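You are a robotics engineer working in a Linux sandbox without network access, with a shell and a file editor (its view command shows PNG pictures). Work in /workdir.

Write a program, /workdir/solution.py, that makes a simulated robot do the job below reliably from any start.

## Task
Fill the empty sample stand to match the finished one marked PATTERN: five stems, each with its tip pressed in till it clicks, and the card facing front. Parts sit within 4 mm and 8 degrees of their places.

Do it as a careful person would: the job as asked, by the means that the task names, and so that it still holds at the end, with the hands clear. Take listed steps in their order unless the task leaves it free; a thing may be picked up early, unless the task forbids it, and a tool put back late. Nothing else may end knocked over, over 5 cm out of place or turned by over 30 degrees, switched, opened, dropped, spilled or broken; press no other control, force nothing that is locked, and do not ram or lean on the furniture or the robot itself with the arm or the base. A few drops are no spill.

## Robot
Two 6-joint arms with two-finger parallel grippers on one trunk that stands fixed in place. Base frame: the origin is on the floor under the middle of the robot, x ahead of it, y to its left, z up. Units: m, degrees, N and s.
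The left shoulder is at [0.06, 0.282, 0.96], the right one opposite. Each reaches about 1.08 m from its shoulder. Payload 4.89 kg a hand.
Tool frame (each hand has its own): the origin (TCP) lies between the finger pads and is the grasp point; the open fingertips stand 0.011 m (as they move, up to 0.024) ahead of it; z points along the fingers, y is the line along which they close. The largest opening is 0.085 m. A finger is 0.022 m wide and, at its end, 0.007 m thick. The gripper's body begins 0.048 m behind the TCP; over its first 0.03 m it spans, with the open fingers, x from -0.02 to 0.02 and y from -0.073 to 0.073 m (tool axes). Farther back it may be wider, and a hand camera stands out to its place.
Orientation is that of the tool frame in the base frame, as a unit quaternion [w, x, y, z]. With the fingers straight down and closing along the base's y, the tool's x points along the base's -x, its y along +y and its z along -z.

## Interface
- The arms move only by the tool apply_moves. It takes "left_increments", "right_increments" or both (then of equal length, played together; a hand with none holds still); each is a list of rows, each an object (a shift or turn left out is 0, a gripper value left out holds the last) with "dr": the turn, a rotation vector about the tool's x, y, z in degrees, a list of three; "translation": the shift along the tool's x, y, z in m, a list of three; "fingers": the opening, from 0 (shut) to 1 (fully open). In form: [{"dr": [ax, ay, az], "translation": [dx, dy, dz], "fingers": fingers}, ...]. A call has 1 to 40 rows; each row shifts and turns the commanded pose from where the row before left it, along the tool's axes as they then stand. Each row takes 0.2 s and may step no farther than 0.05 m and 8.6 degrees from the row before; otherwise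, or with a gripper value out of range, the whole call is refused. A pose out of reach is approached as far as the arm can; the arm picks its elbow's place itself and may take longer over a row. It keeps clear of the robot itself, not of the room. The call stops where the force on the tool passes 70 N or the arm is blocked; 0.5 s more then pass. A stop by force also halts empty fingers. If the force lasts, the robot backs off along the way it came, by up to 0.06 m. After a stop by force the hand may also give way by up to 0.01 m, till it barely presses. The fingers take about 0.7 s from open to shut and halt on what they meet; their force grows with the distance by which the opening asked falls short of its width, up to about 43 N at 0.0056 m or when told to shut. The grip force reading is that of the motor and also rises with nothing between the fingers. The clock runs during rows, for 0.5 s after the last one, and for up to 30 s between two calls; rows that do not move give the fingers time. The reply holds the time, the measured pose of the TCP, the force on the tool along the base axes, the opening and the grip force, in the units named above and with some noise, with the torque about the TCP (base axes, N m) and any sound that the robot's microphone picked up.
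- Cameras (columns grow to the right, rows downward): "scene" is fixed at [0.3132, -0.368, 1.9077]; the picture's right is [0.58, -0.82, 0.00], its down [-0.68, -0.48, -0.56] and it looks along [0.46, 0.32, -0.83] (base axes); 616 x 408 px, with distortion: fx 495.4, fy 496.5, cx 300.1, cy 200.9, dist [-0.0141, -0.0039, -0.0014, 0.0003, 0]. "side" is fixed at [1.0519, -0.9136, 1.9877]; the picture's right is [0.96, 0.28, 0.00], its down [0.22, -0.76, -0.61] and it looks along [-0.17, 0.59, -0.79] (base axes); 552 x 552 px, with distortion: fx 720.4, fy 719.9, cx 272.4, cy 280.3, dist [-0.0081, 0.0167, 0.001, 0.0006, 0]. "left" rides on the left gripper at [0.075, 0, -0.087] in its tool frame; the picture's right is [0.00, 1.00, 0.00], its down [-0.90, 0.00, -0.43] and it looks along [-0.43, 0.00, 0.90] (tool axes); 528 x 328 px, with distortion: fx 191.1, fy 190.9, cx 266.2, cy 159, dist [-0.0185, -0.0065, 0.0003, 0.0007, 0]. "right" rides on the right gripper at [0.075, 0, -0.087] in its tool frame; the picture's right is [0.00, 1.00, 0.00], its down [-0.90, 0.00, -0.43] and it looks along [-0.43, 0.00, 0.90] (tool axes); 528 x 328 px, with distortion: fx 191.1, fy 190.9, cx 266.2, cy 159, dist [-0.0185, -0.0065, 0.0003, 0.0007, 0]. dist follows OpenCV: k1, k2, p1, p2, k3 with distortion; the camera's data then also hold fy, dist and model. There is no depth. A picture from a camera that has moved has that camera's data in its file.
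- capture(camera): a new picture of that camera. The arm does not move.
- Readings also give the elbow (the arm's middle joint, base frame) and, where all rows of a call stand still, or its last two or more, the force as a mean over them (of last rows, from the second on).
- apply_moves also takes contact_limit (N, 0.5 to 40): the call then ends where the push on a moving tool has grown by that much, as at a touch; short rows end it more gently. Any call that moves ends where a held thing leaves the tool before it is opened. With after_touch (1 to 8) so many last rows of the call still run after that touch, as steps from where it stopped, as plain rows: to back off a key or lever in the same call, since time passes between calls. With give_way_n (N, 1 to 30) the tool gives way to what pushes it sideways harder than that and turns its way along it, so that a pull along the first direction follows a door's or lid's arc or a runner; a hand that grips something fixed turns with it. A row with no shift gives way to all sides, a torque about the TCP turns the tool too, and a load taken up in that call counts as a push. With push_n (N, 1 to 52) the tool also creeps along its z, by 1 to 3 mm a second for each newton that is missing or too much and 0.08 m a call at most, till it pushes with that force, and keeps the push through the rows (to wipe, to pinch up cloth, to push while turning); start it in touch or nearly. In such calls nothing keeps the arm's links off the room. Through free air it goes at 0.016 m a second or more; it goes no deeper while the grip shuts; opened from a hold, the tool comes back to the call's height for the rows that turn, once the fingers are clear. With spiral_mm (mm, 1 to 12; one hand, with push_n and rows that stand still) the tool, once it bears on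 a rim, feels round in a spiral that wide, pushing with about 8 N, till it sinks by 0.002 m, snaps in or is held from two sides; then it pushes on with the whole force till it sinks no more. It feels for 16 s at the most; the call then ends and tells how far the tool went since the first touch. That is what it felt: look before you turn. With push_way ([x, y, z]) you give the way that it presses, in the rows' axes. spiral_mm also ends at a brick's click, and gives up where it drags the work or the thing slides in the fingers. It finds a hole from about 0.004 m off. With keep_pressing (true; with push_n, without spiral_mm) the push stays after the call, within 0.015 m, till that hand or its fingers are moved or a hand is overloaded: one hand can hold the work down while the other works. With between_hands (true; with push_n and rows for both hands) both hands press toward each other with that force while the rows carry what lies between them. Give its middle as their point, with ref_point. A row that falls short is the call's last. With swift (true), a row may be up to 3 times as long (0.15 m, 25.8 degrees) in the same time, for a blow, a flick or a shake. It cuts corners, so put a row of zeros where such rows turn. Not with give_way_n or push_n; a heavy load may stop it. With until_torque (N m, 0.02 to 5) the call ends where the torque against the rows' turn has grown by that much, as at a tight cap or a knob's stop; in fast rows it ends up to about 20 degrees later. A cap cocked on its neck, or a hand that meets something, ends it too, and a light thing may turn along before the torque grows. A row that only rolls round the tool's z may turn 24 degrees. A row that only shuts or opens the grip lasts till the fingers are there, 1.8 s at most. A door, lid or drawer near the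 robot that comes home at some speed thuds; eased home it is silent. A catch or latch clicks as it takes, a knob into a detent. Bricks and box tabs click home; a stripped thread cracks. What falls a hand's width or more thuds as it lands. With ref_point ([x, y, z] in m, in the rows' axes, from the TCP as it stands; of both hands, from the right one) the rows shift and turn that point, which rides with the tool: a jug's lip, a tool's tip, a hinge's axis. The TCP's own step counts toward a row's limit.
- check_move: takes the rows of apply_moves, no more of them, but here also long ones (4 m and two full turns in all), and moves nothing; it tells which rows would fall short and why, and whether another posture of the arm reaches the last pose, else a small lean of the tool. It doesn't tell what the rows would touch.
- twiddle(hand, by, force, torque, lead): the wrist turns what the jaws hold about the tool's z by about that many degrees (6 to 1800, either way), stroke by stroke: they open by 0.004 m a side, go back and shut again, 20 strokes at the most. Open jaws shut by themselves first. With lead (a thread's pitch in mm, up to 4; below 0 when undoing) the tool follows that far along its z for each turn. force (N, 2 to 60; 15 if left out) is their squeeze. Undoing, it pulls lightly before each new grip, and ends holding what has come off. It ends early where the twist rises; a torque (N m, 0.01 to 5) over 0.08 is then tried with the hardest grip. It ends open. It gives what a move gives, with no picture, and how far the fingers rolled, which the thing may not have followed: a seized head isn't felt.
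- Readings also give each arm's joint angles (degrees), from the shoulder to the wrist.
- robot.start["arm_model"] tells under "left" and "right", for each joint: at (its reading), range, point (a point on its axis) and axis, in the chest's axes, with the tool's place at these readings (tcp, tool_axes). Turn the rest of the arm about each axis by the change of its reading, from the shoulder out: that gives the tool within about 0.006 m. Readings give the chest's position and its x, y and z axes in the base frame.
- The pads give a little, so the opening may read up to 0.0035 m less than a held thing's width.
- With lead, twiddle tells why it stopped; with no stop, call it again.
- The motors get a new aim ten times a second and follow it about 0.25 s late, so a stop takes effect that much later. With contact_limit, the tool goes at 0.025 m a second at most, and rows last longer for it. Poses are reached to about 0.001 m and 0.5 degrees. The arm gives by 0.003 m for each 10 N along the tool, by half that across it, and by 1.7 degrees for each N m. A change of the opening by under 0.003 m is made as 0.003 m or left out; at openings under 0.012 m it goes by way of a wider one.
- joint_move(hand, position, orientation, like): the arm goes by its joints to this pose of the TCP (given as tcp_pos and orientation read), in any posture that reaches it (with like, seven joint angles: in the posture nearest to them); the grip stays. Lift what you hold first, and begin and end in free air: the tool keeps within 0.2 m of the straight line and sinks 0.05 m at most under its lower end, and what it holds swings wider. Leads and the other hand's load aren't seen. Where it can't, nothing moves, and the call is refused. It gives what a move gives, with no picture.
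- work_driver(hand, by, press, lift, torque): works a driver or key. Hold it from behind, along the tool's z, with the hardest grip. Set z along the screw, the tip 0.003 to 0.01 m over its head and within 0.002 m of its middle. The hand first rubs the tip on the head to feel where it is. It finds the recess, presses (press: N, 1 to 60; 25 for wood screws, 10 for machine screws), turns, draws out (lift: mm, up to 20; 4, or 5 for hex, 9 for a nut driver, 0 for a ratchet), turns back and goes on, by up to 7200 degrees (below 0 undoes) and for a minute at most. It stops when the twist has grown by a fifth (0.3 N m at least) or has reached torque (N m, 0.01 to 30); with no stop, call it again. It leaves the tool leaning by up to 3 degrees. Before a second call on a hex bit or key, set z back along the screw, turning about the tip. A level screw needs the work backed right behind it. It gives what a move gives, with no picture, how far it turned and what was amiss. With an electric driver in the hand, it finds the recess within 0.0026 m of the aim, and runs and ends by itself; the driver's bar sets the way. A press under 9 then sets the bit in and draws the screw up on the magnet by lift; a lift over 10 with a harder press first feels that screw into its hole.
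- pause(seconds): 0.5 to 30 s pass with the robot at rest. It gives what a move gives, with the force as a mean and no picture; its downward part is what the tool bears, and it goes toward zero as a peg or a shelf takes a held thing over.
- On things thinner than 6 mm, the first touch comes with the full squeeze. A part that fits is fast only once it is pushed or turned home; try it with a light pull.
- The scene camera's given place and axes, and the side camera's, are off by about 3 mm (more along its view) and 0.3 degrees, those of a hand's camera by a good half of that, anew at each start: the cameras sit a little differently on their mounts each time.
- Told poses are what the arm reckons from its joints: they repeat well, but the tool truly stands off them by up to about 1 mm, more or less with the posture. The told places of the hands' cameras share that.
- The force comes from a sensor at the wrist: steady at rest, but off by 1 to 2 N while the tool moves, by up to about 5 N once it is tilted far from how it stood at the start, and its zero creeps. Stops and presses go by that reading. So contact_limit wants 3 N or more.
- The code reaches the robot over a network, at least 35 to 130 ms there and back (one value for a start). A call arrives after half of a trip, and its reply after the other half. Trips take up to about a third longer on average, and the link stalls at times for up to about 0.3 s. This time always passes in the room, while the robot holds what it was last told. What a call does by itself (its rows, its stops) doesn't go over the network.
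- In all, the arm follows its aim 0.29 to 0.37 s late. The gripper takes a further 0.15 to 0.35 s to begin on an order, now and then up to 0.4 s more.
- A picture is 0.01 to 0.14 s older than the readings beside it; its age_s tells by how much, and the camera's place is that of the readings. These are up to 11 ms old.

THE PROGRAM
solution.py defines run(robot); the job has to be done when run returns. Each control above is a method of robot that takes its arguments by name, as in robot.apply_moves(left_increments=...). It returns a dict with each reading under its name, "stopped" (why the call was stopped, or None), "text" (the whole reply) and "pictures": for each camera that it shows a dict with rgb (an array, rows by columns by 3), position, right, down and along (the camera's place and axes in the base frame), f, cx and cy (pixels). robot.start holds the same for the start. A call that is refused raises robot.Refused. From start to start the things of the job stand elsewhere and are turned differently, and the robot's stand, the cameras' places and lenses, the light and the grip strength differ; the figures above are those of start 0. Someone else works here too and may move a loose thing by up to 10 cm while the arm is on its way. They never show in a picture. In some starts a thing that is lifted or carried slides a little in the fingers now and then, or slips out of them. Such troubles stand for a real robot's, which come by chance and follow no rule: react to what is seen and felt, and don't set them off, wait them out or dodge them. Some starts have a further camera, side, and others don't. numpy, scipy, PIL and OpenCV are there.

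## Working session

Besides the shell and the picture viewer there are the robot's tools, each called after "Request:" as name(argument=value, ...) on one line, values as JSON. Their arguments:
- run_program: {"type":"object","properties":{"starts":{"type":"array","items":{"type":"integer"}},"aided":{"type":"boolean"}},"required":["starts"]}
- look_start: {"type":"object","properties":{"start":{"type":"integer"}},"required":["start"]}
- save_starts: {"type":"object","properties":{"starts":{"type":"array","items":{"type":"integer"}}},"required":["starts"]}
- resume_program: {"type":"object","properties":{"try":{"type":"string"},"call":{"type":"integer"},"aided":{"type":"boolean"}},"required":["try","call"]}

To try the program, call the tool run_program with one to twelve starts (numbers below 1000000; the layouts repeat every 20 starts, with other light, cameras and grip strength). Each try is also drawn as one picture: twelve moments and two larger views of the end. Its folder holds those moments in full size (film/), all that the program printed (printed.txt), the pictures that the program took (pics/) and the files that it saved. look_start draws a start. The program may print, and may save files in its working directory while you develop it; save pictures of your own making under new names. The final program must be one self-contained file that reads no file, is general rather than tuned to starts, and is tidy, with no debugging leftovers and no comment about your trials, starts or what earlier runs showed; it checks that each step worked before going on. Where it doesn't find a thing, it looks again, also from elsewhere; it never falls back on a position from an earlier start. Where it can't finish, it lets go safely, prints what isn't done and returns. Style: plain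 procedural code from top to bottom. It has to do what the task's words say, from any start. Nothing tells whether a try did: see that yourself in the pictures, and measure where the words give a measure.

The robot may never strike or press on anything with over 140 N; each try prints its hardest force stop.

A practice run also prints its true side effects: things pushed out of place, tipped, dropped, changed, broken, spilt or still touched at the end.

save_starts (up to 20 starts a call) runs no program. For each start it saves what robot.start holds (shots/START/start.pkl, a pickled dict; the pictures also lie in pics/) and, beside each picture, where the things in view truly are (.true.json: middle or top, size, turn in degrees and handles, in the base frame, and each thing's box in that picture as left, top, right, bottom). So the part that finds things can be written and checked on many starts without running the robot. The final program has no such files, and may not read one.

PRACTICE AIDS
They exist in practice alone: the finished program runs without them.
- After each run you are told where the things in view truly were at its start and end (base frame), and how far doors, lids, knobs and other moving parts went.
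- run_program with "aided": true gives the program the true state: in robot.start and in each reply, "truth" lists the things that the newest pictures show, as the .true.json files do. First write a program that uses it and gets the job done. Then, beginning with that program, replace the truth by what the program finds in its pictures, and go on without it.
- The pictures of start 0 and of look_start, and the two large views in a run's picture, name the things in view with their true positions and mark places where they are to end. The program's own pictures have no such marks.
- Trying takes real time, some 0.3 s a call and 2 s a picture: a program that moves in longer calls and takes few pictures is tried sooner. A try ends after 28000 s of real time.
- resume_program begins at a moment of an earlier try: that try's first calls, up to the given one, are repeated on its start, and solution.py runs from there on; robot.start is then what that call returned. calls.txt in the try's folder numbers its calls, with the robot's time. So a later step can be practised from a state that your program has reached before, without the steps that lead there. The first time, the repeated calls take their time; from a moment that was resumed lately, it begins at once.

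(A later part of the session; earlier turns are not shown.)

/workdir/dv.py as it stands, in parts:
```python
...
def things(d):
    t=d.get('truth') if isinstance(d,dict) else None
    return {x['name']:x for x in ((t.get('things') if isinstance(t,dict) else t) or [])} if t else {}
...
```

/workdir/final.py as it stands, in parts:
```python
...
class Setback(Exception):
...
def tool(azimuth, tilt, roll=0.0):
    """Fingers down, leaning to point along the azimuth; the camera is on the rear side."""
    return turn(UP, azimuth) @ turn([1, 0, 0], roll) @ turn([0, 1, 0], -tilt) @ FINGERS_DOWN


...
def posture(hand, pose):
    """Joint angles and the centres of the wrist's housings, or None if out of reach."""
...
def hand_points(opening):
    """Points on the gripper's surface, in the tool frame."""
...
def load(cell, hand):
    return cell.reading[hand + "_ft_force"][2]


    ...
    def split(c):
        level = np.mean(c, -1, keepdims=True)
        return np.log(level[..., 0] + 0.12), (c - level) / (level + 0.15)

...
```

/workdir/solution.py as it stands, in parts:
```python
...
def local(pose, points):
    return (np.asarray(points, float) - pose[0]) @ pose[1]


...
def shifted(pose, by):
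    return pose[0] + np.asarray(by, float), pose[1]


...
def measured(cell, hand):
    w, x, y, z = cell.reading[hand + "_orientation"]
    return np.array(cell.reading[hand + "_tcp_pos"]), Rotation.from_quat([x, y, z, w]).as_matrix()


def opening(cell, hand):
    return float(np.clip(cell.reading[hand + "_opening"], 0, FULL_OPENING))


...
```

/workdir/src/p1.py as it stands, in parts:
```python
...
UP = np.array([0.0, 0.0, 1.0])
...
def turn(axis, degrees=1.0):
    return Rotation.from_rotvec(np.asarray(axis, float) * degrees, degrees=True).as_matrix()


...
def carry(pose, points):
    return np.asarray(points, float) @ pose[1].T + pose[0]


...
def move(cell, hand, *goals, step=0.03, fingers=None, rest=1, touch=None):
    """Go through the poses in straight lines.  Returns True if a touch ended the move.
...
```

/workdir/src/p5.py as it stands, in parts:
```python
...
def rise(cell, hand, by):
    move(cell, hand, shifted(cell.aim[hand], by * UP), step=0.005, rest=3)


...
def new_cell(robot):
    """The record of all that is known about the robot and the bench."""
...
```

View /workdir/v/a.png

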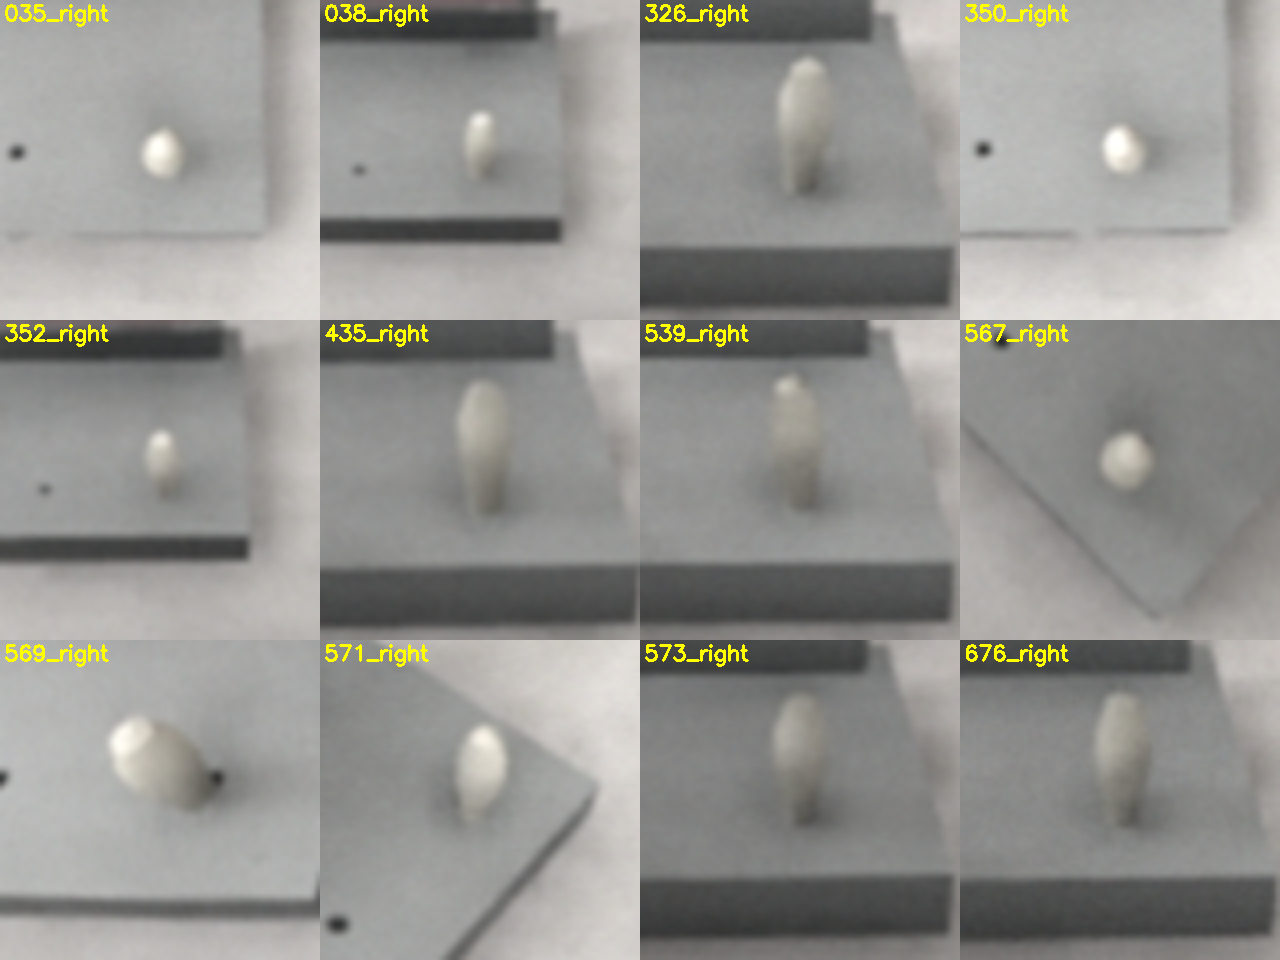

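```bash
cd /workdir; cat > t114.py <<'E'
from rp import *
for d in ['runs/028_start140','runs/030_start160','runs/031_start180','runs/036_start240','runs/038_start260','runs/042_start280']:
    L=pickle.load(open(d+'/log.pkl','rb')); N=open(d+'/notes.txt').read().split('\n')
    picks=[int(l.split()[0]) for l in N if 'pick flocked' in l][:2]; T={}
    print(d,picks)
    for i,(n,k,r) in enumerate(L):
        if not isinstance(r,dict): continue
        T.update(things(r))
        if any(-2<=i-p<=5 for p in picks) and 'right_tcp_pos' in r:
            t=T['large flocked tip']; b=T['tip board']
            print(i,r['right_tcp_pos'],r['right_ft_force'],r['right_opening'],r.get('heard'),'| tip',t['centre'],t['tilt'],t['yaw'],'| board',b['centre'],b['tilt'],b['yaw'])
E
python3 t114.py; grep -h "sticks" runs/*/printed.txt | sort | uniq -c; grep -l sticks runs/*/printed.txt
```

```text
runs/028_start140 [274, 601]
272 [0.8211, -0.4651, 0.8294] [2.1, -2.1, -1.3] 0.0243 None | tip [0.828, -0.464, 0.775] 5 117.0 | board [0.866, -0.38, 0.765] 0 -90.0
273 [0.821, -0.4654, 0.7996] [1.3, -1.5, -1.0] 0.0243 None | tip [0.828, -0.464, 0.775] 5 117.0 | board [0.866, -0.38, 0.765] 0 -90.0
274 [0.8209, -0.4653, 0.7917] [1.5, -1.4, -1.0] 0.0243 None | tip [0.828, -0.464, 0.775] 5 117.0 | board [0.866, -0.38, 0.765] 0 -90.0
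275 [0.8208, -0.4654, 0.7928] [1.4, -1.5, 2.0] 0.0102 None | tip [0.831, -0.465, 0.774] 1 87.0 | board [0.866, -0.381, 0.765] 0 -90.0
276 [0.8213, -0.4646, 0.8015] [1.2, -1.5, -1.1] 0.0102 None | tip [0.831, -0.465, 0.783] 1 87.0 | board [0.866, -0.381, 0.765] 0 -90.0
277 [0.8211, -0.4645, 0.8166] [2.0, -1.2, -1.6] 0.0102 None | tip [0.831, -0.465, 0.798] 1 87.0 | board [0.866, -0.381, 0.765] 0 -90.0
278 [0.8346, -0.1936, 0.9073] [1.7, -1.3, -1.5] 0.0 thud | tip [0.866, -0.189, 0.774] 91 -13.0 | board [0.866, -0.381, 0.765] 0 -90.0
279 [0.4504, -0.5009, 1.0] [0.7, -0.9, -0.5] 0.0 None | tip [0.866, -0.189, 0.774] 91 -13.0 | board [0.866, -0.381, 0.765] 0 -90.0
599 [0.4504, -0.5008, 1.0015] [0.3, 0.3, 0.5] 0.0198 None | tip [0.867, -0.189, 0.774] 91 -12.0 | board [0.866, -0.381, 0.765] 0 -90.0
600 [0.4504, -0.5008, 1.0015] [0.1, 0.5, 0.6] 0.0198 None | tip [0.867, -0.189, 0.774] 91 -12.0 | board [0.866, -0.381, 0.765] 0 -90.0
601 [0.4504, -0.5008, 1.0015] [0.1, 0.1, 0.7] 0.0198 None | tip [0.867, -0.189, 0.774] 91 -12.0 | board [0.866, -0.381, 0.765] 0 -90.0
602 [0.4504, -0.5008, 1.0015] [0.2, 0.2, 0.4] 0.0198 None | tip [0.867, -0.189, 0.774] 91 -12.0 | board [0.866, -0.381, 0.765] 0 -90.0
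603 [0.4504, -0.5008, 1.0015] [0.4, 0.3, 0.3] 0.0198 None | tip [0.867, -0.189, 0.774] 91 -12.0 | board [0.866, -0.381, 0.765] 0 -90.0
604 [0.4504, -0.5008, 1.0015] [0.0, 0.0, 0.4] 0.0198 None | tip [0.867, -0.189, 0.774] 91 -12.0 | board [0.866, -0.381, 0.765] 0 -90.0
605 [0.4505, -0.5008, 1.0014] [0.1, -0.5, 0.1] 0.0198 None | tip [0.867, -0.189, 0.774] 91 -12.0 | board [0.866, -0.381, 0.765] 0 -90.0
606 [0.4504, -0.5008, 1.0015] [0.1, -0.6, 0.2] 0.0198 None | tip [0.867, -0.189, 0.774] 91 -12.0 | board [0.866, -0.381, 0.765] 0 -90.0
runs/030_start160 [358, 391]
356 [0.8182, -0.4642, 0.8306] [-2.3, -2.7, 0.5] 0.0237 None | tip [0.828, -0.464, 0.775] 5 118.0 | board [0.866, -0.38, 0.765] 0 -90.0
357 [0.8179, -0.4637, 0.7989] [-1.8, -2.2, 0.8] 0.0237 None | tip [0.828, -0.464, 0.775] 5 118.0 | board [0.866, -0.38, 0.765] 0 -90.0
358 [0.8176, -0.4638, 0.791] [-1.8, -2.2, 0.7] 0.0237 None | tip [0.828, -0.464, 0.775] 5 118.0 | board [0.866, -0.38, 0.765] 0 -90.0
359 [0.8174, -0.464, 0.7917] [-1.9, -4.4, 2.2] 0.0099 None | tip [0.835, -0.465, 0.774] 1 94.0 | board [0.868, -0.381, 0.765] 0 -89.0
360 [0.8178, -0.4636, 0.8008] [-2.0, -2.5, -0.2] 0.0099 None | tip [0.836, -0.464, 0.784] 1 94.0 | board [0.869, -0.38, 0.765] 0 -89.0
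361 [0.8178, -0.4636, 0.8159] [-1.6, -2.9, -0.2] 0.0099 None | tip [0.836, -0.464, 0.799] 1 94.0 | board [0.869, -0.38, 0.765] 0 -89.0
362 [0.837, -0.1165, 0.9094] [-1.2, -2.4, 0.7] 0.0 None | tip [0.771, -0.129, 0.755] 91 -41.0 | board [0.869, -0.38, 0.765] 0 -89.0
363 [0.4496, -0.4989, 0.9992] [-1.6, -0.7, -0.4] 0.0 None | tip [0.771, -0.129, 0.755] 91 -41.0 | board [0.869, -0.38, 0.765] 0 -89.0
389 [0.7696, -0.1295, 0.8174] [-2.0, -1.0, -1.3] 0.0177 None | tip [0.771, -0.129, 0.755] 91 -41.0 | board [0.869, -0.38, 0.765] 0 -89.0
390 [0.7695, -0.13, 0.7852] [-1.7, -0.8, -0.4] 0.0177 None | tip [0.771, -0.129, 0.755] 91 -41.0 | board [0.869, -0.38, 0.765] 0 -89.0
391 [0.7693, -0.1299, 0.7771] [-1.3, -0.2, -0.7] 0.0177 None | tip [0.771, -0.129, 0.755] 91 -41.0 | board [0.869, -0.38, 0.765] 0 -89.0
392 [0.7693, -0.1299, 0.7772] [-1.4, -0.3, -0.8] 0.0097 None | tip [0.771, -0.129, 0.756] 91 -41.0 | board [0.869, -0.38, 0.765] 0 -89.0
393 [0.7694, -0.13, 0.7875] [-2.0, -0.3, -1.4] 0.0097 None | tip [0.771, -0.129, 0.766] 91 -41.0 | board [0.869, -0.38, 0.765] 0 -89.0
394 [0.7693, -0.1299, 0.8016] [-1.8, -0.6, -1.1] 0.0097 None | tip [0.771, -0.129, 0.78] 91 -41.0 | board [0.869, -0.38, 0.765] 0 -89.0
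395 [0.7577, -0.2093, 0.9022] [-1.2, -0.3, -0.7] 0.0 None | tip [0.735, -0.224, 0.755] 91 55.0 | board [0.869, -0.38, 0.765] 0 -89.0
396 [0.449, -0.4994, 0.9989] [-1.4, -0.6, -0.3] 0.0 None | tip [0.735, -0.224, 0.755] 91 55.0 | board [0.869, -0.38, 0.765] 0 -89.0
runs/031_start180 [269, 370]
267 [0.8195, -0.4634, 0.8324] [1.0, -2.4, 0.5] 0.0239 None | tip [0.828, -0.464, 0.775] 5 116.0 | board [0.866, -0.38, 0.765] 0 -90.0
268 [0.8194, -0.4638, 0.7999] [1.6, -1.8, 0.2] 0.0239 None | tip [0.828, -0.464, 0.775] 5 116.0 | board [0.866, -0.38, 0.765] 0 -90.0
269 [0.8191, -0.4635, 0.7917] [1.5, -2.0, 0.5] 0.0239 None | tip [0.828, -0.464, 0.775] 5 116.0 | board [0.866, -0.38, 0.765] 0 -90.0
270 [0.8188, -0.4633, 0.7915] [0.3, -2.2, 0.3] 0.0097 None | tip [0.823, -0.464, 0.775] 1 115.0 | board [0.864, -0.38, 0.765] 0 -92.0
271 [0.8196, -0.4637, 0.8011] [1.0, -2.4, -2.1] 0.0097 None | tip [0.823, -0.464, 0.781] 4 113.0 | board [0.867, -0.382, 0.769] 3 -94.0
272 [0.8198, -0.4638, 0.7933] [2.1, -2.3, 3.2] 0.0097 None | tip [0.822, -0.464, 0.774] 1 112.0 | board [0.868, -0.383, 0.765] 0 -96.0
273 [0.8198, -0.4638, 0.7922] [1.1, -2.5, 0.3] 0.0224 None | tip [0.823, -0.464, 0.774] 0 102.0 | board [0.868, -0.383, 0.765] 0 -95.0
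274 [0.4489, -0.4971, 1.0011] [0.6, 0.1, 0.3] 0.0224 None | tip [0.823, -0.464, 0.775] 1 112.0 | board [0.868, -0.383, 0.765] 0 -95.0
368 [0.8139, -0.4663, 0.8312] [1.2, -1.9, 0.1] 0.0236 None | tip [0.823, -0.464, 0.775] 1 107.0 | board [0.868, -0.383, 0.765] 0 -95.0
369 [0.8147, -0.4662, 0.7986] [1.3, -2.0, 0.6] 0.0236 None | tip [0.823, -0.464, 0.775] 1 107.0 | board [0.868, -0.383, 0.765] 0 -95.0
370 [0.8148, -0.4664, 0.7909] [1.0, -2.1, 0.5] 0.0236 None | tip [0.823, -0.464, 0.775] 1 107.0 | board [0.868, -0.383, 0.765] 0 -95.0
371 [0.8149, -0.4662, 0.7911] [1.5, -1.3, 1.1] 0.0097 None | tip [0.823, -0.466, 0.775] 1 107.0 | board [0.868, -0.385, 0.765] 0 -95.0
372 [0.8139, -0.4668, 0.7995] [-2.1, -2.2, -1.3] 0.0097 None | tip [0.822, -0.467, 0.781] 4 111.0 | board [0.868, -0.386, 0.769] 4 -96.0
373 [0.8141, -0.4667, 0.8142] [-0.4, -2.4, -3.9] 0.0097 None | tip [0.819, -0.467, 0.791] 10 109.0 | board [0.867, -0.388, 0.775] 10 -99.0
374 [0.804, -0.3879, 0.9084] [1.3, -1.9, 0.6] 0.0 None | tip [0.791, -0.427, 0.774] 7 99.0 | board [0.852, -0.358, 0.765] 0 -107.0
375 [0.4499, -0.4998, 1.0003] [0.4, -0.2, -0.4] 0.0 None | tip [0.79, -0.428, 0.775] 1 96.0 | board [0.852, -0.358, 0.765] 0 -107.0
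runs/036_start240 [276]
274 [0.8199, -0.4643, 0.8306] [3.0, 0.9, -0.4] 0.0235 None | tip [0.828, -0.464, 0.775] 4 117.0 | board [0.866, -0.38, 0.765] 0 -90.0
275 [0.8199, -0.4644, 0.7992] [2.4, 1.3, -0.3] 0.0235 None | tip [0.828, -0.464, 0.775] 4 117.0 | board [0.866, -0.38, 0.765] 0 -90.0
276 [0.8197, -0.4643, 0.791] [2.6, 0.7, -0.3] 0.0235 None | tip [0.828, -0.464, 0.775] 4 117.0 | board [0.866, -0.38, 0.765] 0 -90.0
277 [0.8196, -0.4644, 0.7909] [2.7, 0.6, -0.4] 0.0095 None | tip [0.832, -0.464, 0.775] 3 111.0 | board [0.866, -0.38, 0.765] 0 -90.0
278 [0.8198, -0.4643, 0.7998] [2.7, 1.4, -0.5] 0.0095 None | tip [0.832, -0.464, 0.784] 3 111.0 | board [0.866, -0.38, 0.765] 0 -90.0
279 [0.8196, -0.4643, 0.8069] [2.4, 1.0, -0.6] 0.0095 None | tip [0.832, -0.464, 0.791] 3 111.0 | board [0.866, -0.38, 0.765] 0 -90.0
280 [0.8196, -0.4644, 0.8162] [2.6, 0.8, -1.0] 0.0095 None | tip [0.832, -0.464, 0.8] 3 111.0 | board [0.866, -0.38, 0.765] 0 -90.0
281 [0.8362, -0.1184, 0.8907] [1.7, 2.0, -1.9] 0.0095 None | tip [0.844, -0.108, 0.875] 3 165.0 | board [0.866, -0.38, 0.765] 0 -90.0
runs/038_start260 [326, 379]
324 [0.8202, -0.4642, 0.8313] [-0.3, -1.6, 0.8] 0.0237 None | tip [0.828, -0.464, 0.775] 3 117.0 | board [0.866, -0.38, 0.765] 0 -90.0
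325 [0.8202, -0.4643, 0.7997] [-0.1, -1.8, 1.1] 0.0237 None | tip [0.828, -0.464, 0.775] 3 117.0 | board [0.866, -0.38, 0.765] 0 -90.0
326 [0.8202, -0.4642, 0.7914] [0.4, -1.6, 1.1] 0.0237 None | tip [0.828, -0.464, 0.775] 3 117.0 | board [0.866, -0.38, 0.765] 0 -90.0
327 [0.8202, -0.4639, 0.7913] [0.8, -0.5, 1.2] 0.0096 None | tip [0.828, -0.464, 0.775] 3 111.0 | board [0.866, -0.38, 0.765] 0 -90.0
328 [0.8207, -0.4644, 0.8003] [0.1, -1.2, -2.4] 0.0096 None | tip [0.829, -0.464, 0.784] 2 111.0 | board [0.866, -0.381, 0.77] 2 -90.0
329 [0.8209, -0.4641, 0.7925] [0.1, -1.7, -1.9] 0.0096 None | tip [0.829, -0.464, 0.776] 2 111.0 | board [0.866, -0.381, 0.765] 0 -90.0
330 [0.8209, -0.4641, 0.7925] [0.0, -2.5, 1.2] 0.022 None | tip [0.833, -0.467, 0.774] 0 78.0 | board [0.867, -0.382, 0.765] 0 -89.0
331 [0.4501, -0.501, 0.9993] [0.8, -1.5, -0.4] 0.022 None | tip [0.833, -0.467, 0.774] 0 78.0 | board [0.867, -0.382, 0.765] 0 -89.0
377 [0.8224, -0.4675, 0.8308] [0.0, -2.1, 1.2] 0.0237 None | tip [0.833, -0.467, 0.774] 0 78.0 | board [0.867, -0.382, 0.765] 0 -89.0
378 [0.8222, -0.4675, 0.7987] [0.0, -1.3, 0.6] 0.0237 None | tip [0.833, -0.467, 0.774] 0 78.0 | board [0.867, -0.382, 0.765] 0 -89.0
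379 [0.8226, -0.4674, 0.7911] [0.3, -2.0, 1.2] 0.0237 None | tip [0.833, -0.467, 0.774] 0 78.0 | board [0.867, -0.382, 0.765] 0 -89.0
380 [0.8225, -0.4674, 0.791] [0.0, -1.9, 1.3] 0.0092 None | tip [0.833, -0.467, 0.774] 0 77.0 | board [0.867, -0.382, 0.765] 0 -89.0
381 [0.8221, -0.4674, 0.7998] [-0.6, -1.7, 0.3] 0.0092 None | tip [0.833, -0.467, 0.783] 0 77.0 | board [0.867, -0.382, 0.765] 0 -89.0
382 [0.8223, -0.4673, 0.8066] [0.4, -2.1, 0.5] 0.0092 None | tip [0.833, -0.467, 0.79] 0 77.0 | board [0.867, -0.382, 0.765] 0 -89.0
383 [0.8222, -0.4673, 0.816] [0.2, -1.5, 0.5] 0.0092 None | tip [0.833, -0.467, 0.799] 0 77.0 | board [0.867, -0.382, 0.765] 0 -89.0
384 [0.8362, -0.119, 0.8893] [-0.1, -2.0, 2.1] 0.0092 None | tip [0.843, -0.11, 0.872] 1 129.0 | board [0.867, -0.382, 0.765] 0 -89.0
runs/042_start280 [275]
273 [0.8184, -0.4638, 0.8304] [0.5, 1.4, 0.4] 0.0235 None | tip [0.828, -0.464, 0.775] 4 117.0 | board [0.866, -0.38, 0.765] 0 -90.0
274 [0.8182, -0.4639, 0.7987] [0.6, 1.1, 0.2] 0.0235 None | tip [0.828, -0.464, 0.775] 4 117.0 | board [0.866, -0.38, 0.765] 0 -90.0
275 [0.8185, -0.4636, 0.7903] [0.4, 1.2, 0.2] 0.0235 None | tip [0.828, -0.464, 0.775] 4 117.0 | board [0.866, -0.38, 0.765] 0 -90.0
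276 [0.8186, -0.4639, 0.7902] [0.9, 0.1, 0.7] 0.0097 None | tip [0.832, -0.463, 0.775] 1 92.0 | board [0.867, -0.38, 0.765] 0 -90.0
277 [0.8187, -0.4639, 0.7995] [0.8, 1.4, 0.1] 0.0097 None | tip [0.832, -0.463, 0.784] 1 92.0 | board [0.867, -0.379, 0.765] 0 -90.0
278 [0.8188, -0.4639, 0.8068] [0.5, 1.6, 0.0] 0.0097 None | tip [0.832, -0.463, 0.792] 1 92.0 | board [0.867, -0.379, 0.765] 0 -90.0
279 [0.8187, -0.4641, 0.8151] [0.8, 1.5, -0.4] 0.0097 None | tip [0.832, -0.463, 0.8] 1 92.0 | board [0.867, -0.379, 0.765] 0 -90.0
280 [0.8378, -0.1182, 0.8904] [1.4, 1.4, 1.0] 0.0097 None | tip [0.845, -0.107, 0.875] 0 146.0 | board [0.867, -0.379, 0.765] 0 -90.0
     16 Setback: the flocked tip sticks in its board
      1 the flocked tip sticks in its board
runs/029_start159/printed.txt
runs/031_start180/printed.txt
runs/031_start181/printed.txt
runs/038_start260/printed.txt
runs/043_start1000/printed.txt
runs/047_start1020/printed.txt
```

```bash
cd /workdir; python3 - <<'E'
import glob,os
fs=sorted([f for f in glob.glob('runs/047_start1020/pics/*.png') if not os.path.basename(f).startswith('000')],key=lambda f:int(os.path.basename(f).split('_')[0]))
C=[l.split() for l in open('runs/047_start1020/calls.txt')]; caps=[c for c in C if 'capture' in c]
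print(len(fs),len(caps))
for f,c in zip(fs,caps):
    n=int(os.path.basename(f).split('_')[0])
    if n in(326,435,539,573,676,710,744,778,812): print(f,c,[ (x[0],x[1]) for x in C[int(c[0]):int(c[0])+10]])
E
cat mk.sh; grep -n "def obstacles" -A22 src/p4.py; sed -n 1,98p src/p4.py
```

```text
318 318
runs/047_start1020/pics/326_right.png ['284', '630.8', 's', 'capture'] [('285', '633.0'), ('286', '635.7'), ('287', '637.5'), ('288', '639.0'), ('289', '640.8'), ('290', '642.7'), ('291', '644.1'), ('292', '648.8'), ('293', '654.0'), ('294', '654.2')]
runs/047_start1020/pics/435_right.png ['387', '896.1', 's', 'capture'] [('388', '898.0'), ('389', '900.6'), ('390', '902.5'), ('391', '904.0'), ('392', '905.9'), ('393', '907.7'), ('394', '909.1'), ('395', '913.8'), ('396', '919.0'), ('397', '919.2')]
runs/047_start1020/pics/539_right.png ['486', '1154.4', 's', 'capture'] [('487', '1156.2'), ('488', '1158.8'), ('489', '1160.7'), ('490', '1162.3'), ('491', '1164.1'), ('492', '1166.0'), ('493', '1167.5'), ('494', '1172.1'), ('495', '1177.6'), ('496', '1177.7')]
runs/047_start1020/pics/573_right.png ['519', '1228.0', 's', 'capture'] [('520', '1229.8'), ('521', '1232.5'), ('522', '1234.3'), ('523', '1236.0'), ('524', '1237.8'), ('525', '1239.6'), ('526', '1241.1'), ('527', '1245.8'), ('528', '1250.2'), ('529', '1250.4')]
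runs/047_start1020/pics/676_right.png ['619', '1426.5', 's', 'capture'] [('620', '1428.3'), ('621', '1431.0'), ('622', '1432.8'), ('623', '1434.4'), ('624', '1436.3'), ('625', '1438.2'), ('626', '1439.8'), ('627', '1444.5'), ('628', '1449.9'), ('629', '1450.1')]
runs/047_start1020/pics/710_right.png ['652', '1500.0', 's', 'capture'] [('653', '1502.2'), ('654', '1505.0'), ('655', '1506.8'), ('656', '1508.3'), ('657', '1510.1'), ('658', '1511.9'), ('659', '1513.4'), ('660', '1518.0'), ('661', '1522.5'), ('662', '1522.7')]
runs/047_start1020/pics/744_right.png ['685', '1573.0', 's', 'capture'] [('686', '1574.8'), ('687', '1577.4'), ('688', '1579.2'), ('689', '1580.7'), ('690', '1582.5'), ('691', '1584.4'), ('692', '1585.8'), ('693', '1590.6'), ('694', '1595.1'), ('695', '1595.2')]
runs/047_start1020/pics/778_right.png ['718', '1645.4', 's', 'capture'] [('719', '1647.3'), ('720', '1650.0'), ('721', '1651.8'), ('722', '1653.3'), ('723', '1655.1'), ('724', '1656.9'), ('725', '1658.4'), ('726', '1663.0'), ('727', '1667.5'), ('728', '1667.6')]
runs/047_start1020/pics/812_right.png ['751', '1718.2', 's', 'capture'] [('752', '1720.0'), ('753', '1722.7'), ('754', '1724.6'), ('755', '1726.0'), ('756', '1727.9'), ('757', '1729.8'), ('758', '1731.4'), ('759', '1736.1'), ('760', '1740.5'), ('761', '1740.7')]
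cd /workdir; cat src/p1.py src/p2.py src/p3.py src/p4.py src/p5.py src/dev.py > solution.py; python3 -c "import ast;ast.parse(open(\"solution.py\").read())"; wc -l solution.py
29:def obstacles(cell, skip=(), level=BENCH):
30-    """Whatever stands higher than a level, with fences for the fixtures round the work area.
31-
32-    The rear fence makes room for a skipped part that lies beyond it."""
33-    front, back, right, left = cell.area
34-    back = max([back] + [middle_of(name, cell.parts[name])[0] + 0.025 for name in skip if name in cell.parts])
35-    fences = [prism((back, 0, 0), (start, 500), (-900, 900), top) for start, top in ((0, 34), (12, 64), (33, 110))]
36-    fences += [prism((front, left, 0), (0, 500), (60, 500), 50), prism((front, right, 0), (0, 500), (-500, -60), 50)]
37-    return [box for box in fences + standing_things(cell, skip) if box[-1] > level + 0.002]
38-
39-
40-def hands_for(point):
41-    return sorted(SIDE, key=lambda hand: -SIDE[hand] * (point[1] - 0.03))
42-
43-
44-def arm_points(hand, pose, width):
45-    """Points on the gripper and round the wrist."""
46-    ball = 0.06 * grid(*[(-1, 0, 1)] * 3) / np.sqrt(2)
47-    return np.vstack([carry(pose, hand_points(width)), *(centre + ball for centre in posture(hand, pose)[1])])
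48-
49-
50-def viewpoint(cell, hand, target, options, skip=(), other_arm=None):
51-    """The hand's pose for the first of the options that gives a free view of a target.

# ---------------------------------------------------------------- planning

HOVER_OPENING = 0.05
WATCH_OPENING = 0.02
RAISED = 0.045


def bounding(spot, body):
    """The prism round a body, square to a spot."""
    points = local(on_bench(spot), body) * 1000
    low, high = points.min(0), points.max(0)
    return prism(spot, (low[0], high[0]), (low[1], high[1]), high[2])


def standing_things(cell, skip=()):
    """Prisms round the stands, the boards, the cards and the parts."""
    prisms = [prism(cell.spots["pattern"], (-23, -5), (-93, 93), 98)]
    for name, spot in cell.spots.items():
        count = 3 if name == "pattern" or "card" not in skip else 2
        prisms += [bounding(spot, body) for body in bodies_of(cell, name, spot)[:count]]
    for name, found in cell.parts.items():
        if name not in skip:
            prisms += [bounding((*found.foot[:2], bearing(found.axis)), body)
                       for body in rod_bodies(name, found.foot, found.axis)]
    return prisms


def obstacles(cell, skip=(), level=BENCH):
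    """Whatever stands higher than a level, with fences for the fixtures round the work area.

    The rear fence makes room for a skipped part that lies beyond it."""
    front, back, right, left = cell.area
    back = max([back] + [middle_of(name, cell.parts[name])[0] + 0.025 for name in skip if name in cell.parts])
    fences = [prism((back, 0, 0), (start, 500), (-900, 900), top) for start, top in ((0, 34), (12, 64), (33, 110))]
    fences += [prism((front, left, 0), (0, 500), (60, 500), 50), prism((front, right, 0), (0, 500), (-500, -60), 50)]
    return [box for box in fences + standing_things(cell, skip) if box[-1] > level + 0.002]


def hands_for(point):
    return sorted(SIDE, key=lambda hand: -SIDE[hand] * (point[1] - 0.03))


def arm_points(hand, pose, width):
    """Points on the gripper and round the wrist."""
    ball = 0.06 * grid(*[(-1, 0, 1)] * 3) / np.sqrt(2)
    return np.vstack([carry(pose, hand_points(width)), *(centre + ball for centre in posture(hand, pose)[1])])


def viewpoint(cell, hand, target, options, skip=(), other_arm=None):
    """The hand's pose for the first of the options that gives a free view of a target.

    An option is the line of sight and the way of the fingers, each (azimuth, tilt), and the distance.
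    While parts are lost, the hand keeps above anything that they may be."""
    prisms, screens = obstacles(cell, skip), standing_things(cell, skip)
    prisms.append(prism((0, 0, 0), (0, 2000), (-2000, 2000), 0 if other_arm else 62))
    if not other_arm:
        prisms.append(prism(cell.spots["stand"], (-23, -5), (-93, 93), 92))
    for line, fingers, reach in options:
        sight, axes, away = tool(*line)[:, 2], tool(*fingers), np.arange(0.008, reach, 0.004)
        pose = target - reach * sight - axes @ cell.mounts[hand][0], axes
        if not posture(hand, pose):
            continue
        if (distance(target - np.outer(away, sight), screens) < np.minimum(away / 5, 0.006)).any():
            continue
        if clearance(hand, pose, hand_points(WATCH_OPENING), prisms) < 0.015:
            continue
        if other_arm and other_arm.query(arm_points(hand, pose, WATCH_OPENING), 1, 0, 2, 0.03)[0].min() < 0.02:
            continue
        return pose
    return None


def close_views(lines, reaches=(0.17, 0.2, 0.24)):
    """Options for viewpoint along these lines of sight, such that the fingers don't hide the target."""
    ways = [(azimuth, tilt) for azimuth in (0, 45, -45, 90, -90) for tilt in (0, 20, -20, 35, -35, 50)]
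    for reach, line, fingers in itertools.product(reaches, lines, ways):
        x, y, z = tool(*line)[:, 2] @ tool(*fingers)
        if -0.45 * z < x < 0.1 * z and abs(y) < 0.7 * z:
            yield line, fingers, reach


def lies(found):
    return found.axis[2] < 0.8


def floor_for(cell, name, height):
    """How far down the fingers may go at a height along a part: to the ground, or a little under one that leans."""
    found = cell.parts[name]
    centre = found.foot + height * found.axis
    return max(level_under(cell, centre), centre[2] - 0.009 if lies(found) else BENCH)


def gripping(pose, grip, width, endwise=False):
    """A way to take a thing: the hand's pose, the thing's pose in the shut hand, and the opening before."""
    return SimpleNamespace(pose=pose, grip=grip, width=width, endwise=endwise, hand=None, handy=True)
```

```bash
cd /workdir; cat > x1.py <<'E'

def run(robot):
    cell=new_cell(robot); h='right'; T={}
    def show(tag):
        t=cell.reading.get('truth') or []
        for x in (t.get('things') if isinstance(t,dict) else t): T[x['name']]=x
        a,b=T.get('large flocked tip',{}),T.get('tip board',{})
        print(tag,cell.reading[h+'_tcp_pos'][2],cell.reading[h+'_ft_force'],cell.reading.get('heard'),'| tip',a.get('centre'),a.get('tilt'),a.get('yaw'),'| board',b.get('centre'),b.get('tilt'),b.get('yaw'))
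    r=robot.capture(camera='right'); t=r.get('truth') or []
    for x in (t.get('things') if isinstance(t,dict) else t): T[x['name']]=x
    move(cell,h); show('start')
    rise(cell,h,0.009); show('up')
    centre=carry(cell.aim[h],[0,0,0.018]); print(centre)
    for k,a in enumerate((15,-30,30,-30,30,-30,15)):
        p,axes=cell.aim[h]
        move(cell,h,*((centre+turn(UP,a*s)@(p-centre),turn(UP,a*s)@axes) for s in (.25,.5,.75,1)),rest=3); show('twist %d'%a)
    rise(cell,h,0.007); show('up')
E
cat src/p1.py src/p2.py src/p3.py src/p4.py src/p5.py > /tmp/b.py; (cat /tmp/b.py; echo 'def note(*a): pass'; cat x1.py) > solution.py; python3 -c "import ast;ast.parse(open('solution.py').read())"
```

```text
(no output)
```

Request:
resume_program(try="047_start1020", call=288, aided=true)

```text
start 1020: the program crashed; ended at 639 s after 0 calls; force stops 0; side effects: head flock is still touched; picture: runs/048_start1020/film.png
truly, at the start (base frame, m): empty sample stand middle [0.857, -0.108, 0.765], turned -82.0 degrees; header card middle [0.906, -0.38, 0.808], turned -90.0 degrees; pink sample stem middle [0.748, 0.11, 0.784], turned -94.0 degrees; white sample stem middle [0.758, 0.248, 0.784], turned -94.0 degrees; blue sample stem middle [0.744, 0.064, 0.784], turned -94.0 degrees; gold sample stem middle [0.755, 0.202, 0.784], turned -94.0 degrees; green sample stem middle [0.751, 0.156, 0.784], turned -94.0 degrees; mascara brush middle [0.938, -0.151, 0.754], turned 152.0 degrees; silicone tip middle [0.759, -0.403, 0.756], turned -20.0 degrees; large flocked tip middle [0.828, -0.464, 0.775], turned 117.0 degrees; lip brush middle [0.769, -0.099, 0.754], turned -172.0 degrees; stem board middle [0.751, 0.156, 0.756], turned -94.0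 degrees; tip board middle [0.866, -0.38, 0.765], turned -90.0 degrees
truly, at the end (base frame, m): empty sample stand middle [0.858, -0.108, 0.765], turned -83.0 degrees; header card middle [0.906, -0.381, 0.808], turned -90.0 degrees; pink sample stem middle [0.834, -0.027, 0.785], turned -129.0 degrees; white sample stem middle [0.839, -0.068, 0.785], turned -101.0 degrees; blue sample stem middle [0.844, -0.11, 0.785], turned -102.0 degrees; gold sample stem middle [0.85, -0.152, 0.785], turned -103.0 degrees; green sample stem middle [0.854, -0.193, 0.785], turned -103.0 degrees; large flocked tip middle [0.828, -0.465, 0.775], turned 112.0 degrees; steel ball tip middle [0.831, -0.382, 0.771], turned -90.0 degrees; lip brush middle [0.769, -0.099, 0.754], turned -172.0 degrees; tip board middle [0.866, -0.382, 0.765], turned -90.0 degrees; finished wand middle [1.047, -0.397, 0.763], turned 96.0 degrees; finished wand middle [1.047, -0.364, 0.763], turned 92.0 degrees; parts tray middle [1.05, -0.4, 0.767], turned -92.0 degrees; finished wand middle [1.047, -0.331, 0.763], turned 88.0 degrees; reject tray middle [1.05, -0.6, 0.767], turned -2.0 degrees
truly, parts that move: right press trigger slides from 0 (shut) to 3 (open) mm: -0 at the start, -0 to -0 on the way, -0 at the end
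Traceback (most recent call last):
  File "solution.py", line 2168, in run
    cell=new_cell(robot); h='right'; T={}
  File "solution.py", line 2136, in new_cell
    pose, raw = measured(cell, hand), robot.start["pictures"][hand]
                                      ~~~~~~~~~~~~~~~~~~~~~~~^^^^^^
KeyError: 'left'
```

```bash
cd /workdir; sed -i "s/cell=new_cell(robot); h='right'; T={}/cell=SimpleNamespace(robot=robot,reading=robot.start,aim={},held=None,clicked=False); h='right'; T={}; cell.aim[h]=measured(cell,h)/" x1.py; (cat /tmp/b.py; echo 'def note(*a): pass'; cat x1.py) > solution.py
```

```text
(no output)
```

Request:
resume_program(try="047_start1020", call=288, aided=true)

```text
start 1020: the program crashed; ended at 649 s after 6 calls; force stops 0; side effects: none; picture: runs/049_start1020/film.png
truly, at the start (base frame, m): empty sample stand middle [0.857, -0.108, 0.765], turned -82.0 degrees; header card middle [0.906, -0.38, 0.808], turned -90.0 degrees; pink sample stem middle [0.748, 0.11, 0.784], turned -94.0 degrees; white sample stem middle [0.758, 0.248, 0.784], turned -94.0 degrees; blue sample stem middle [0.744, 0.064, 0.784], turned -94.0 degrees; gold sample stem middle [0.755, 0.202, 0.784], turned -94.0 degrees; green sample stem middle [0.751, 0.156, 0.784], turned -94.0 degrees; mascara brush middle [0.938, -0.151, 0.754], turned 152.0 degrees; silicone tip middle [0.759, -0.403, 0.756], turned -20.0 degrees; large flocked tip middle [0.828, -0.464, 0.775], turned 117.0 degrees; lip brush middle [0.769, -0.099, 0.754], turned -172.0 degrees; stem board middle [0.751, 0.156, 0.756], turned -94.0 degrees; tip board middle [0.866, -0.38, 0.765], turned -90.0 degrees
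truly, at the end (base frame, m): empty sample stand middle [0.858, -0.108, 0.765], turned -83.0 degrees; header card middle [0.917, -0.416, 0.808], turned -113.0 degrees; pink sample stem middle [0.834, -0.027, 0.785], turned -129.0 degrees; white sample stem middle [0.839, -0.068, 0.785], turned -101.0 degrees; blue sample stem middle [0.844, -0.11, 0.785], turned -102.0 degrees; gold sample stem middle [0.85, -0.152, 0.785], turned -103.0 degrees; green sample stem middle [0.854, -0.193, 0.785], turned -103.0 degrees; mascara brush middle [0.834, -0.027, 0.824], turned -153.0 degrees; silicone tip middle [0.839, -0.068, 0.821], turned -119.0 degrees; large flocked tip middle [0.812, -0.461, 0.774], turned 86.0 degrees; steel ball tip middle [0.848, -0.387, 0.771], turned -113.0 degrees; lip brush middle [0.769, -0.099, 0.754], turned -172.0 degrees; tip board middle [0.88, -0.4, 0.765], turned -113.0 degrees; finished wand middle [1.048, -0.397, 0.763], turned 96.0 degrees; finished wand middle [1.048, -0.364, 0.763], turned 92.0 degrees; parts tray middle [1.051, -0.4, 0.767], turned -92.0 degrees
start 0.7911 [1.6, -0.5, -0.4] None | tip [0.828, -0.465, 0.775] 2 112.0 | board [0.866, -0.382, 0.765] 0 -90.0
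up 0.7991 [1.6, 1.1, -4.1] None | tip [0.829, -0.465, 0.783] 1 112.0 | board [0.866, -0.382, 0.77] 2 -90.0
[ 0.83299788 -0.46506462  0.7863737 ]
twist 15 0.7999 [1.1, 1.0, -3.2] None | tip [0.827, -0.466, 0.78] 3 116.0 | board [0.865, -0.384, 0.768] 3 -91.0
twist -30 0.7999 [2.3, 0.8, -2.8] None | tip [0.824, -0.462, 0.774] 1 97.0 | board [0.888, -0.397, 0.765] 0 -110.0
Traceback (most recent call last):
  File "solution.py", line 2181, in run
    move(cell,h,*((centre+turn(UP,a*s)@(p-centre),turn(UP,a*s)@axes) for s in (.25,.5,.75,1)),rest=3); show('twist %d'%a)
    ~~~~^^^^^^^^^^^^^^^^^^^^^^^^^^^^^^^^^^^^^^^^^^^^^^^^^^^^^^^^^^^^^^^^^^^^^^^^^^^^^^^^^^^^^^^^^^^^^
  File "solution.py", line 283, in move
    raise Setback(f"the {hand} hand's move was cut short: {stopped}")
<run_path>.Setback: the right hand's move was cut short: stopped in row 6 (right hand): the held thing left the tool; the commanded pose is now the measured one
```

```bash
cd /workdir; cat > x0.py <<'E'
def note(*a): pass
T={}; h='right'
def grab(r):
    t=r.get('truth') or []
    for x in (t.get('things') if isinstance(t,dict) else t): T[x['name']]=x
def show(cell,tag):
    grab(cell.reading); a,b=T['large flocked tip'],T['tip board']
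    rel=local((np.array(b['centre']),turn(UP,b['yaw']+90)),a['centre'])*1000-[-35,-84,9]
    print(tag,cell.reading[h+'_tcp_pos'],cell.reading[h+'_ft_force'],round(opening(cell,h)*1000,1),cell.reading.get('heard') or '','| rel',rel.round(0),a['tilt'],'| board',b['centre'],b['tilt'],b['yaw'])
def begin(robot):
    cell=SimpleNamespace(robot=robot,reading=robot.start,aim={},held=None,clicked=False); cell.aim[h]=measured(cell,h)
    grab(robot.capture(camera='right')); move(cell,h); show(cell,'start'); return cell
def go(cell,by,step=0.001):
    move(cell,h,shifted(cell.aim[h],np.array(by)/1000),step=step,rest=2); show(cell,'go %s'%(by,))
def rock(cell,v,below=0.0):
    p,axes=cell.aim[h]; c=carry(cell.aim[h],[0,0,0.018])-below*UP
    move(cell,h,*((c+turn(v,s)@(p-c),turn(v,s)@axes) for s in (1/3,2/3,1)),rest=2); show(cell,'rock %s'%(v,))
E
cat > x1.py <<'E'
def run(robot):
    cell=begin(robot)
    for by in ([2,0,0],[2,0,0],[2,0,0],[-2,0,0],[0,0,5],[0,0,-5]): go(cell,by)
    for v in ([0,-8,0],[0,16,0],[0,-8,0]): rock(cell,v)
    go(cell,[0,0,5]); go(cell,[0,0,-5])
E
cat /tmp/b.py x0.py x1.py > solution.py
```

```text
(no output)
```

Request:
resume_program(try="047_start1020", call=288, aided=true)

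```text
start 1020: the program ran to its end; ended at 662 s after 13 calls; force stops 0; side effects: head flock is still touched; picture: runs/050_start1020/film.png
truly, at the start (base frame, m): empty sample stand middle [0.857, -0.108, 0.765], turned -82.0 degrees; header card middle [0.906, -0.38, 0.808], turned -90.0 degrees; pink sample stem middle [0.748, 0.11, 0.784], turned -94.0 degrees; white sample stem middle [0.758, 0.248, 0.784], turned -94.0 degrees; blue sample stem middle [0.744, 0.064, 0.784], turned -94.0 degrees; gold sample stem middle [0.755, 0.202, 0.784], turned -94.0 degrees; green sample stem middle [0.751, 0.156, 0.784], turned -94.0 degrees; mascara brush middle [0.938, -0.151, 0.754], turned 152.0 degrees; silicone tip middle [0.759, -0.403, 0.756], turned -20.0 degrees; large flocked tip middle [0.828, -0.464, 0.775], turned 117.0 degrees; lip brush middle [0.769, -0.099, 0.754], turned -172.0 degrees; stem board middle [0.751, 0.156, 0.756], turned -94.0 degrees; tip board middle [0.866, -0.38, 0.765], turned -90.0 degrees
truly, at the end (base frame, m): empty sample stand middle [0.858, -0.108, 0.765], turned -83.0 degrees; header card middle [0.903, -0.376, 0.808], turned -85.0 degrees; pink sample stem middle [0.834, -0.027, 0.785], turned -129.0 degrees; white sample stem middle [0.839, -0.068, 0.785], turned -101.0 degrees; blue sample stem middle [0.844, -0.11, 0.785], turned -102.0 degrees; gold sample stem middle [0.85, -0.152, 0.785], turned -103.0 degrees; green sample stem middle [0.854, -0.193, 0.785], turned -103.0 degrees; mascara brush middle [0.834, -0.027, 0.824], turned -153.0 degrees; silicone tip middle [0.839, -0.068, 0.821], turned -119.0 degrees; large flocked tip middle [0.833, -0.465, 0.774], turned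 113.0 degrees; steel ball tip middle [0.828, -0.382, 0.771], turned -84.0 degrees; lip brush middle [0.769, -0.099, 0.754], turned -172.0 degrees; tip board middle [0.863, -0.379, 0.765], turned -85.0 degrees; finished wand middle [1.047, -0.397, 0.763], turned 96.0 degrees; finished wand middle [1.047, -0.364, 0.763], turned 92.0 degrees; parts tray middle [1.05, -0.4, 0.767], turned -92.0 degrees
start [0.8214, -0.4652, 0.7911] [1.6, -0.5, -0.4] 9.5  | rel [-3.  1.  1.] 2 | board [0.866, -0.382, 0.765] 0 -90.0
go [2, 0, 0] [0.8233, -0.4651, 0.7912] [0.6, 0.0, -0.5] 9.5  | rel [-3.  1.  1.] 1 | board [0.867, -0.381, 0.765] 0 -89.0
go [2, 0, 0] [0.8259, -0.4655, 0.7911] [0.8, -0.6, -0.5] 9.5  | rel [-1.  1.  1.] 1 | board [0.868, -0.381, 0.765] 0 -89.0
go [2, 0, 0] [0.8277, -0.4651, 0.7915] [0.2, 0.6, -0.7] 9.5  | rel [-3.  0.  1.] 1 | board [0.87, -0.38, 0.765] 0 -88.0
go [-2, 0, 0] [0.8259, -0.4653, 0.7913] [2.7, 1.2, -0.6] 9.5  | rel [-3.  1.  1.] 1 | board [0.868, -0.381, 0.765] 0 -88.0
go [0, 0, 5] [0.8257, -0.4652, 0.7951] [2.9, -0.2, -4.1] 9.5  | rel [-2.  1.  2.] 2 | board [0.867, -0.381, 0.767] 2 -88.0
go [0, 0, -5] [0.8257, -0.4655, 0.7911] [0.4, 0.8, 0.6] 9.5  | rel [-3.  1.  0.] 1 | board [0.865, -0.38, 0.765] 0 -86.0
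rock [0, -8, 0] [0.8241, -0.4652, 0.7897] [1.4, 1.1, 2.1] 9.5  | rel [-3.  1.  0.] 1 | board [0.865, -0.38, 0.765] 0 -86.0
rock [0, 16, 0] [0.8278, -0.4652, 0.7917] [1.3, 0.2, -3.1] 9.5  | rel [-3.  1.  0.] 0 | board [0.865, -0.38, 0.765] 0 -86.0
rock [0, -8, 0] [0.826, -0.4651, 0.7913] [2.6, 0.0, -1.8] 9.1  | rel [-3.  1.  0.] 0 | board [0.864, -0.379, 0.765] 0 -85.0
go [0, 0, 5] [0.8264, -0.4655, 0.7953] [1.8, 0.3, -3.3] 9.5  | rel [-3.  2.  1.] 2 | board [0.864, -0.38, 0.767] 2 -85.0
go [0, 0, -5] [0.826, -0.4653, 0.7927] [1.8, 0.4, 3.3] 9.5  | rel [-2.  1.  0.] 0 | board [0.863, -0.379, 0.765] 0 -85.0
```

```bash
cd /workdir; cat > t115.py <<'E'
exec(open('/tmp/b.py').read())
for y in (-0.285,-0.31,-0.34,-0.36,-0.40,-0.42):
  for x in (0.82,0.86):
    ok=[]
    for az in (-30,-45,-60,-75,-90):
        for tilt in (20,30,40,50,60,70):
            axes=tool(az,tilt); pts=hand_points(0.0)@axes.T; low=pts[pts[:,2].argmin()]
            pose=np.array([x,y,0.764])-axes@[0,0,0.024]*[1,1,0]-low[2]*UP,axes
            if posture('left',pose) and posture('left',shifted(pose,0.04*UP)) and (hand_points(0.0)[pts[:,2].argmin()][2]>0.015): ok.append((az,tilt))
    print(x,y,ok)
E
python3 t115.py; grep -h "tip board" -o runs/047_start102*/printed.txt | head -1; grep -B3 -A3 "sticks" runs/029_start159/notes.txt runs/031_start181/notes.txt | cut -c1-150; cat runs/043_start1000/printed.txt
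```

```text
0.82 -0.285 [(-30, 40), (-45, 30), (-45, 40), (-60, 40), (-75, 40)]
0.86 -0.285 [(-45, 40)]
0.82 -0.31 [(-30, 40), (-45, 40), (-60, 40)]
0.86 -0.31 []
0.82 -0.34 []
0.86 -0.34 []
0.82 -0.36 []
0.86 -0.36 []
0.82 -0.4 []
0.86 -0.4 []
0.82 -0.42 []
0.86 -0.42 []
runs/031_start181/notes.txt-246 pick flocked tip right False 0.344
runs/031_start181/notes.txt-247 width 9.5
runs/031_start181/notes.txt-248 lift -3.4
runs/031_start181/notes.txt:250 SETBACK the flocked tip sticks in its board
runs/031_start181/notes.txt-268 found pattern [0.905 0.240 0.000] 2.0
runs/031_start181/notes.txt-268 spot pattern [0.909 0.244 -1.7] 0 0.793
runs/031_start181/notes.txt-268 found stand [0.897 -0.030 -3.0] 0.566
--
runs/031_start181/notes.txt-333 pick flocked tip right False 0.344
runs/031_start181/notes.txt-334 width 9.5
runs/031_start181/notes.txt-335 lift -4.8
runs/031_start181/notes.txt:337 SETBACK the flocked tip sticks in its board
runs/031_start181/notes.txt-355 found pattern [0.905 0.244 0.000] 2.0
runs/031_start181/notes.txt-355 spot pattern [0.909 0.244 -1.7] 0 0.764
runs/031_start181/notes.txt-355 found stand [0.897 -0.028 -3.0] 0.575
--
runs/031_start181/notes.txt-366 pick flocked tip right False -0.156
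runs/031_start181/notes.txt-367 width 9.5
runs/031_start181/notes.txt-368 lift -3.2
runs/031_start181/notes.txt:370 SETBACK the flocked tip sticks in its board
runs/031_start181/notes.txt-388 found pattern [0.905 0.244 0.000] 2.0
runs/031_start181/notes.txt-388 spot pattern [0.909 0.244 -1.7] 0 0.777
runs/031_start181/notes.txt-388 found stand [0.897 -0.028 -3.0] 0.580
Setback: the flocked tip sticks in its board
Setback: the flocked tip is no longer where it was
The stand matches the pattern.
```

```bash
cd /workdir; cat > t114.py <<'E'
from rp import *
exec(open('/tmp/b.py').read())
import glob
# every pick of a tip standing in the board: its place relative to the nearest hole before / after the grip and after the first lift
rows=[]
for d in sorted(glob.glob('runs/0[2-4]*_start*')):
    if not os.path.exists(d+'/log.pkl') or not os.path.exists(d+'/notes.txt') or int(d[5:8])<27: continue
    L=pickle.load(open(d+'/log.pkl','rb')); N=open(d+'/notes.txt').read().split('\n'); S=[]; T={}
    for n,k,r in L:
        if isinstance(r,dict): T={**T,**things(r)}
        S.append(T)
    for l in N:
        w=l.split()
        if len(w)>3 and w[1]=='pick' and w[2] in('flocked','steel','silicone','lip','mascara'):
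            i=int(w[0]); nm={'flocked':'large flocked tip','steel':'steel ball tip','silicone':'silicone tip','lip':'lip brush','mascara':'mascara brush'}[w[2]]
            if i+2>=len(L) or nm not in S[i] or 'tip board' not in S[i]: continue
            def rel(j):
                a,b=S[j][nm],S[j]['tip board']; v=local((np.array(b['centre']),turn(UP,b['yaw']+90)),a['centre'])*1000-[-35,0,9]; v[1]-=42*round(v[1]/42); return v.round(0)+0
            a=S[i][nm]
            if a['tilt']<30 and abs(rel(i)[0])<25 and abs(rel(i)[2])<6 and np.linalg.norm(np.subtract(a['centre'],S[i]['tip board']['centre']))<0.12:
                up=S[i+2]['tip board']['centre'][2]>0.7665
                rows.append(up)
                if up or abs(rel(i)[0])>2 or abs(rel(i+1)[0])>2.5: print(d[5:],i,w[2],rel(i),a['tilt'],rel(i+1),rel(i+2),'STUCK' if up else '')
print(len(rows),sum(rows))
E
python3 t114.py
```

```text
028_start140 274 flocked [-3.  0.  1.] 5 [0. 0. 0.] [0. 0. 9.] 
029_start159 196 flocked [0. 0. 0.] 0 [ 0. -3.  0.] [ 0. -3.  3.] STUCK
030_start160 358 flocked [-3.  0.  1.] 5 [1. 1. 0.] [ 1.  1. 10.] 
031_start180 269 flocked [-3.  0.  1.] 5 [-3. -1.  1.] [-3. -1.  3.] STUCK
031_start180 370 flocked [-3. -1.  1.] 1 [-3. -1.  1.] [-2. -1.  3.] STUCK
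031_start180 471 flocked [-4. -1.  1.] 1 [-2. -1.  1.] [-3. -2.  5.] STUCK
031_start181 246 flocked [1. 0. 0.] 0 [ 0. -4.  1.] [-1. -3.  4.] STUCK
031_start181 333 flocked [-1. -4.  1.] 1 [-1. -3.  1.] [ 0. -3.  4.] STUCK
031_start181 366 flocked [-1. -3.  1.] 1 [ 0. -4.  1.] [ 0. -3.  5.] STUCK
036_start240 276 flocked [-3.  0.  1.] 4 [1. 0. 1.] [ 1.  0. 10.] 
038_start260 326 flocked [-3.  0.  1.] 3 [-3.  0.  1.] [-2.  1.  5.] STUCK
042_start280 275 flocked [-3.  0.  1.] 4 [0. 1. 1.] [ 0.  0. 10.] 
267 8
```

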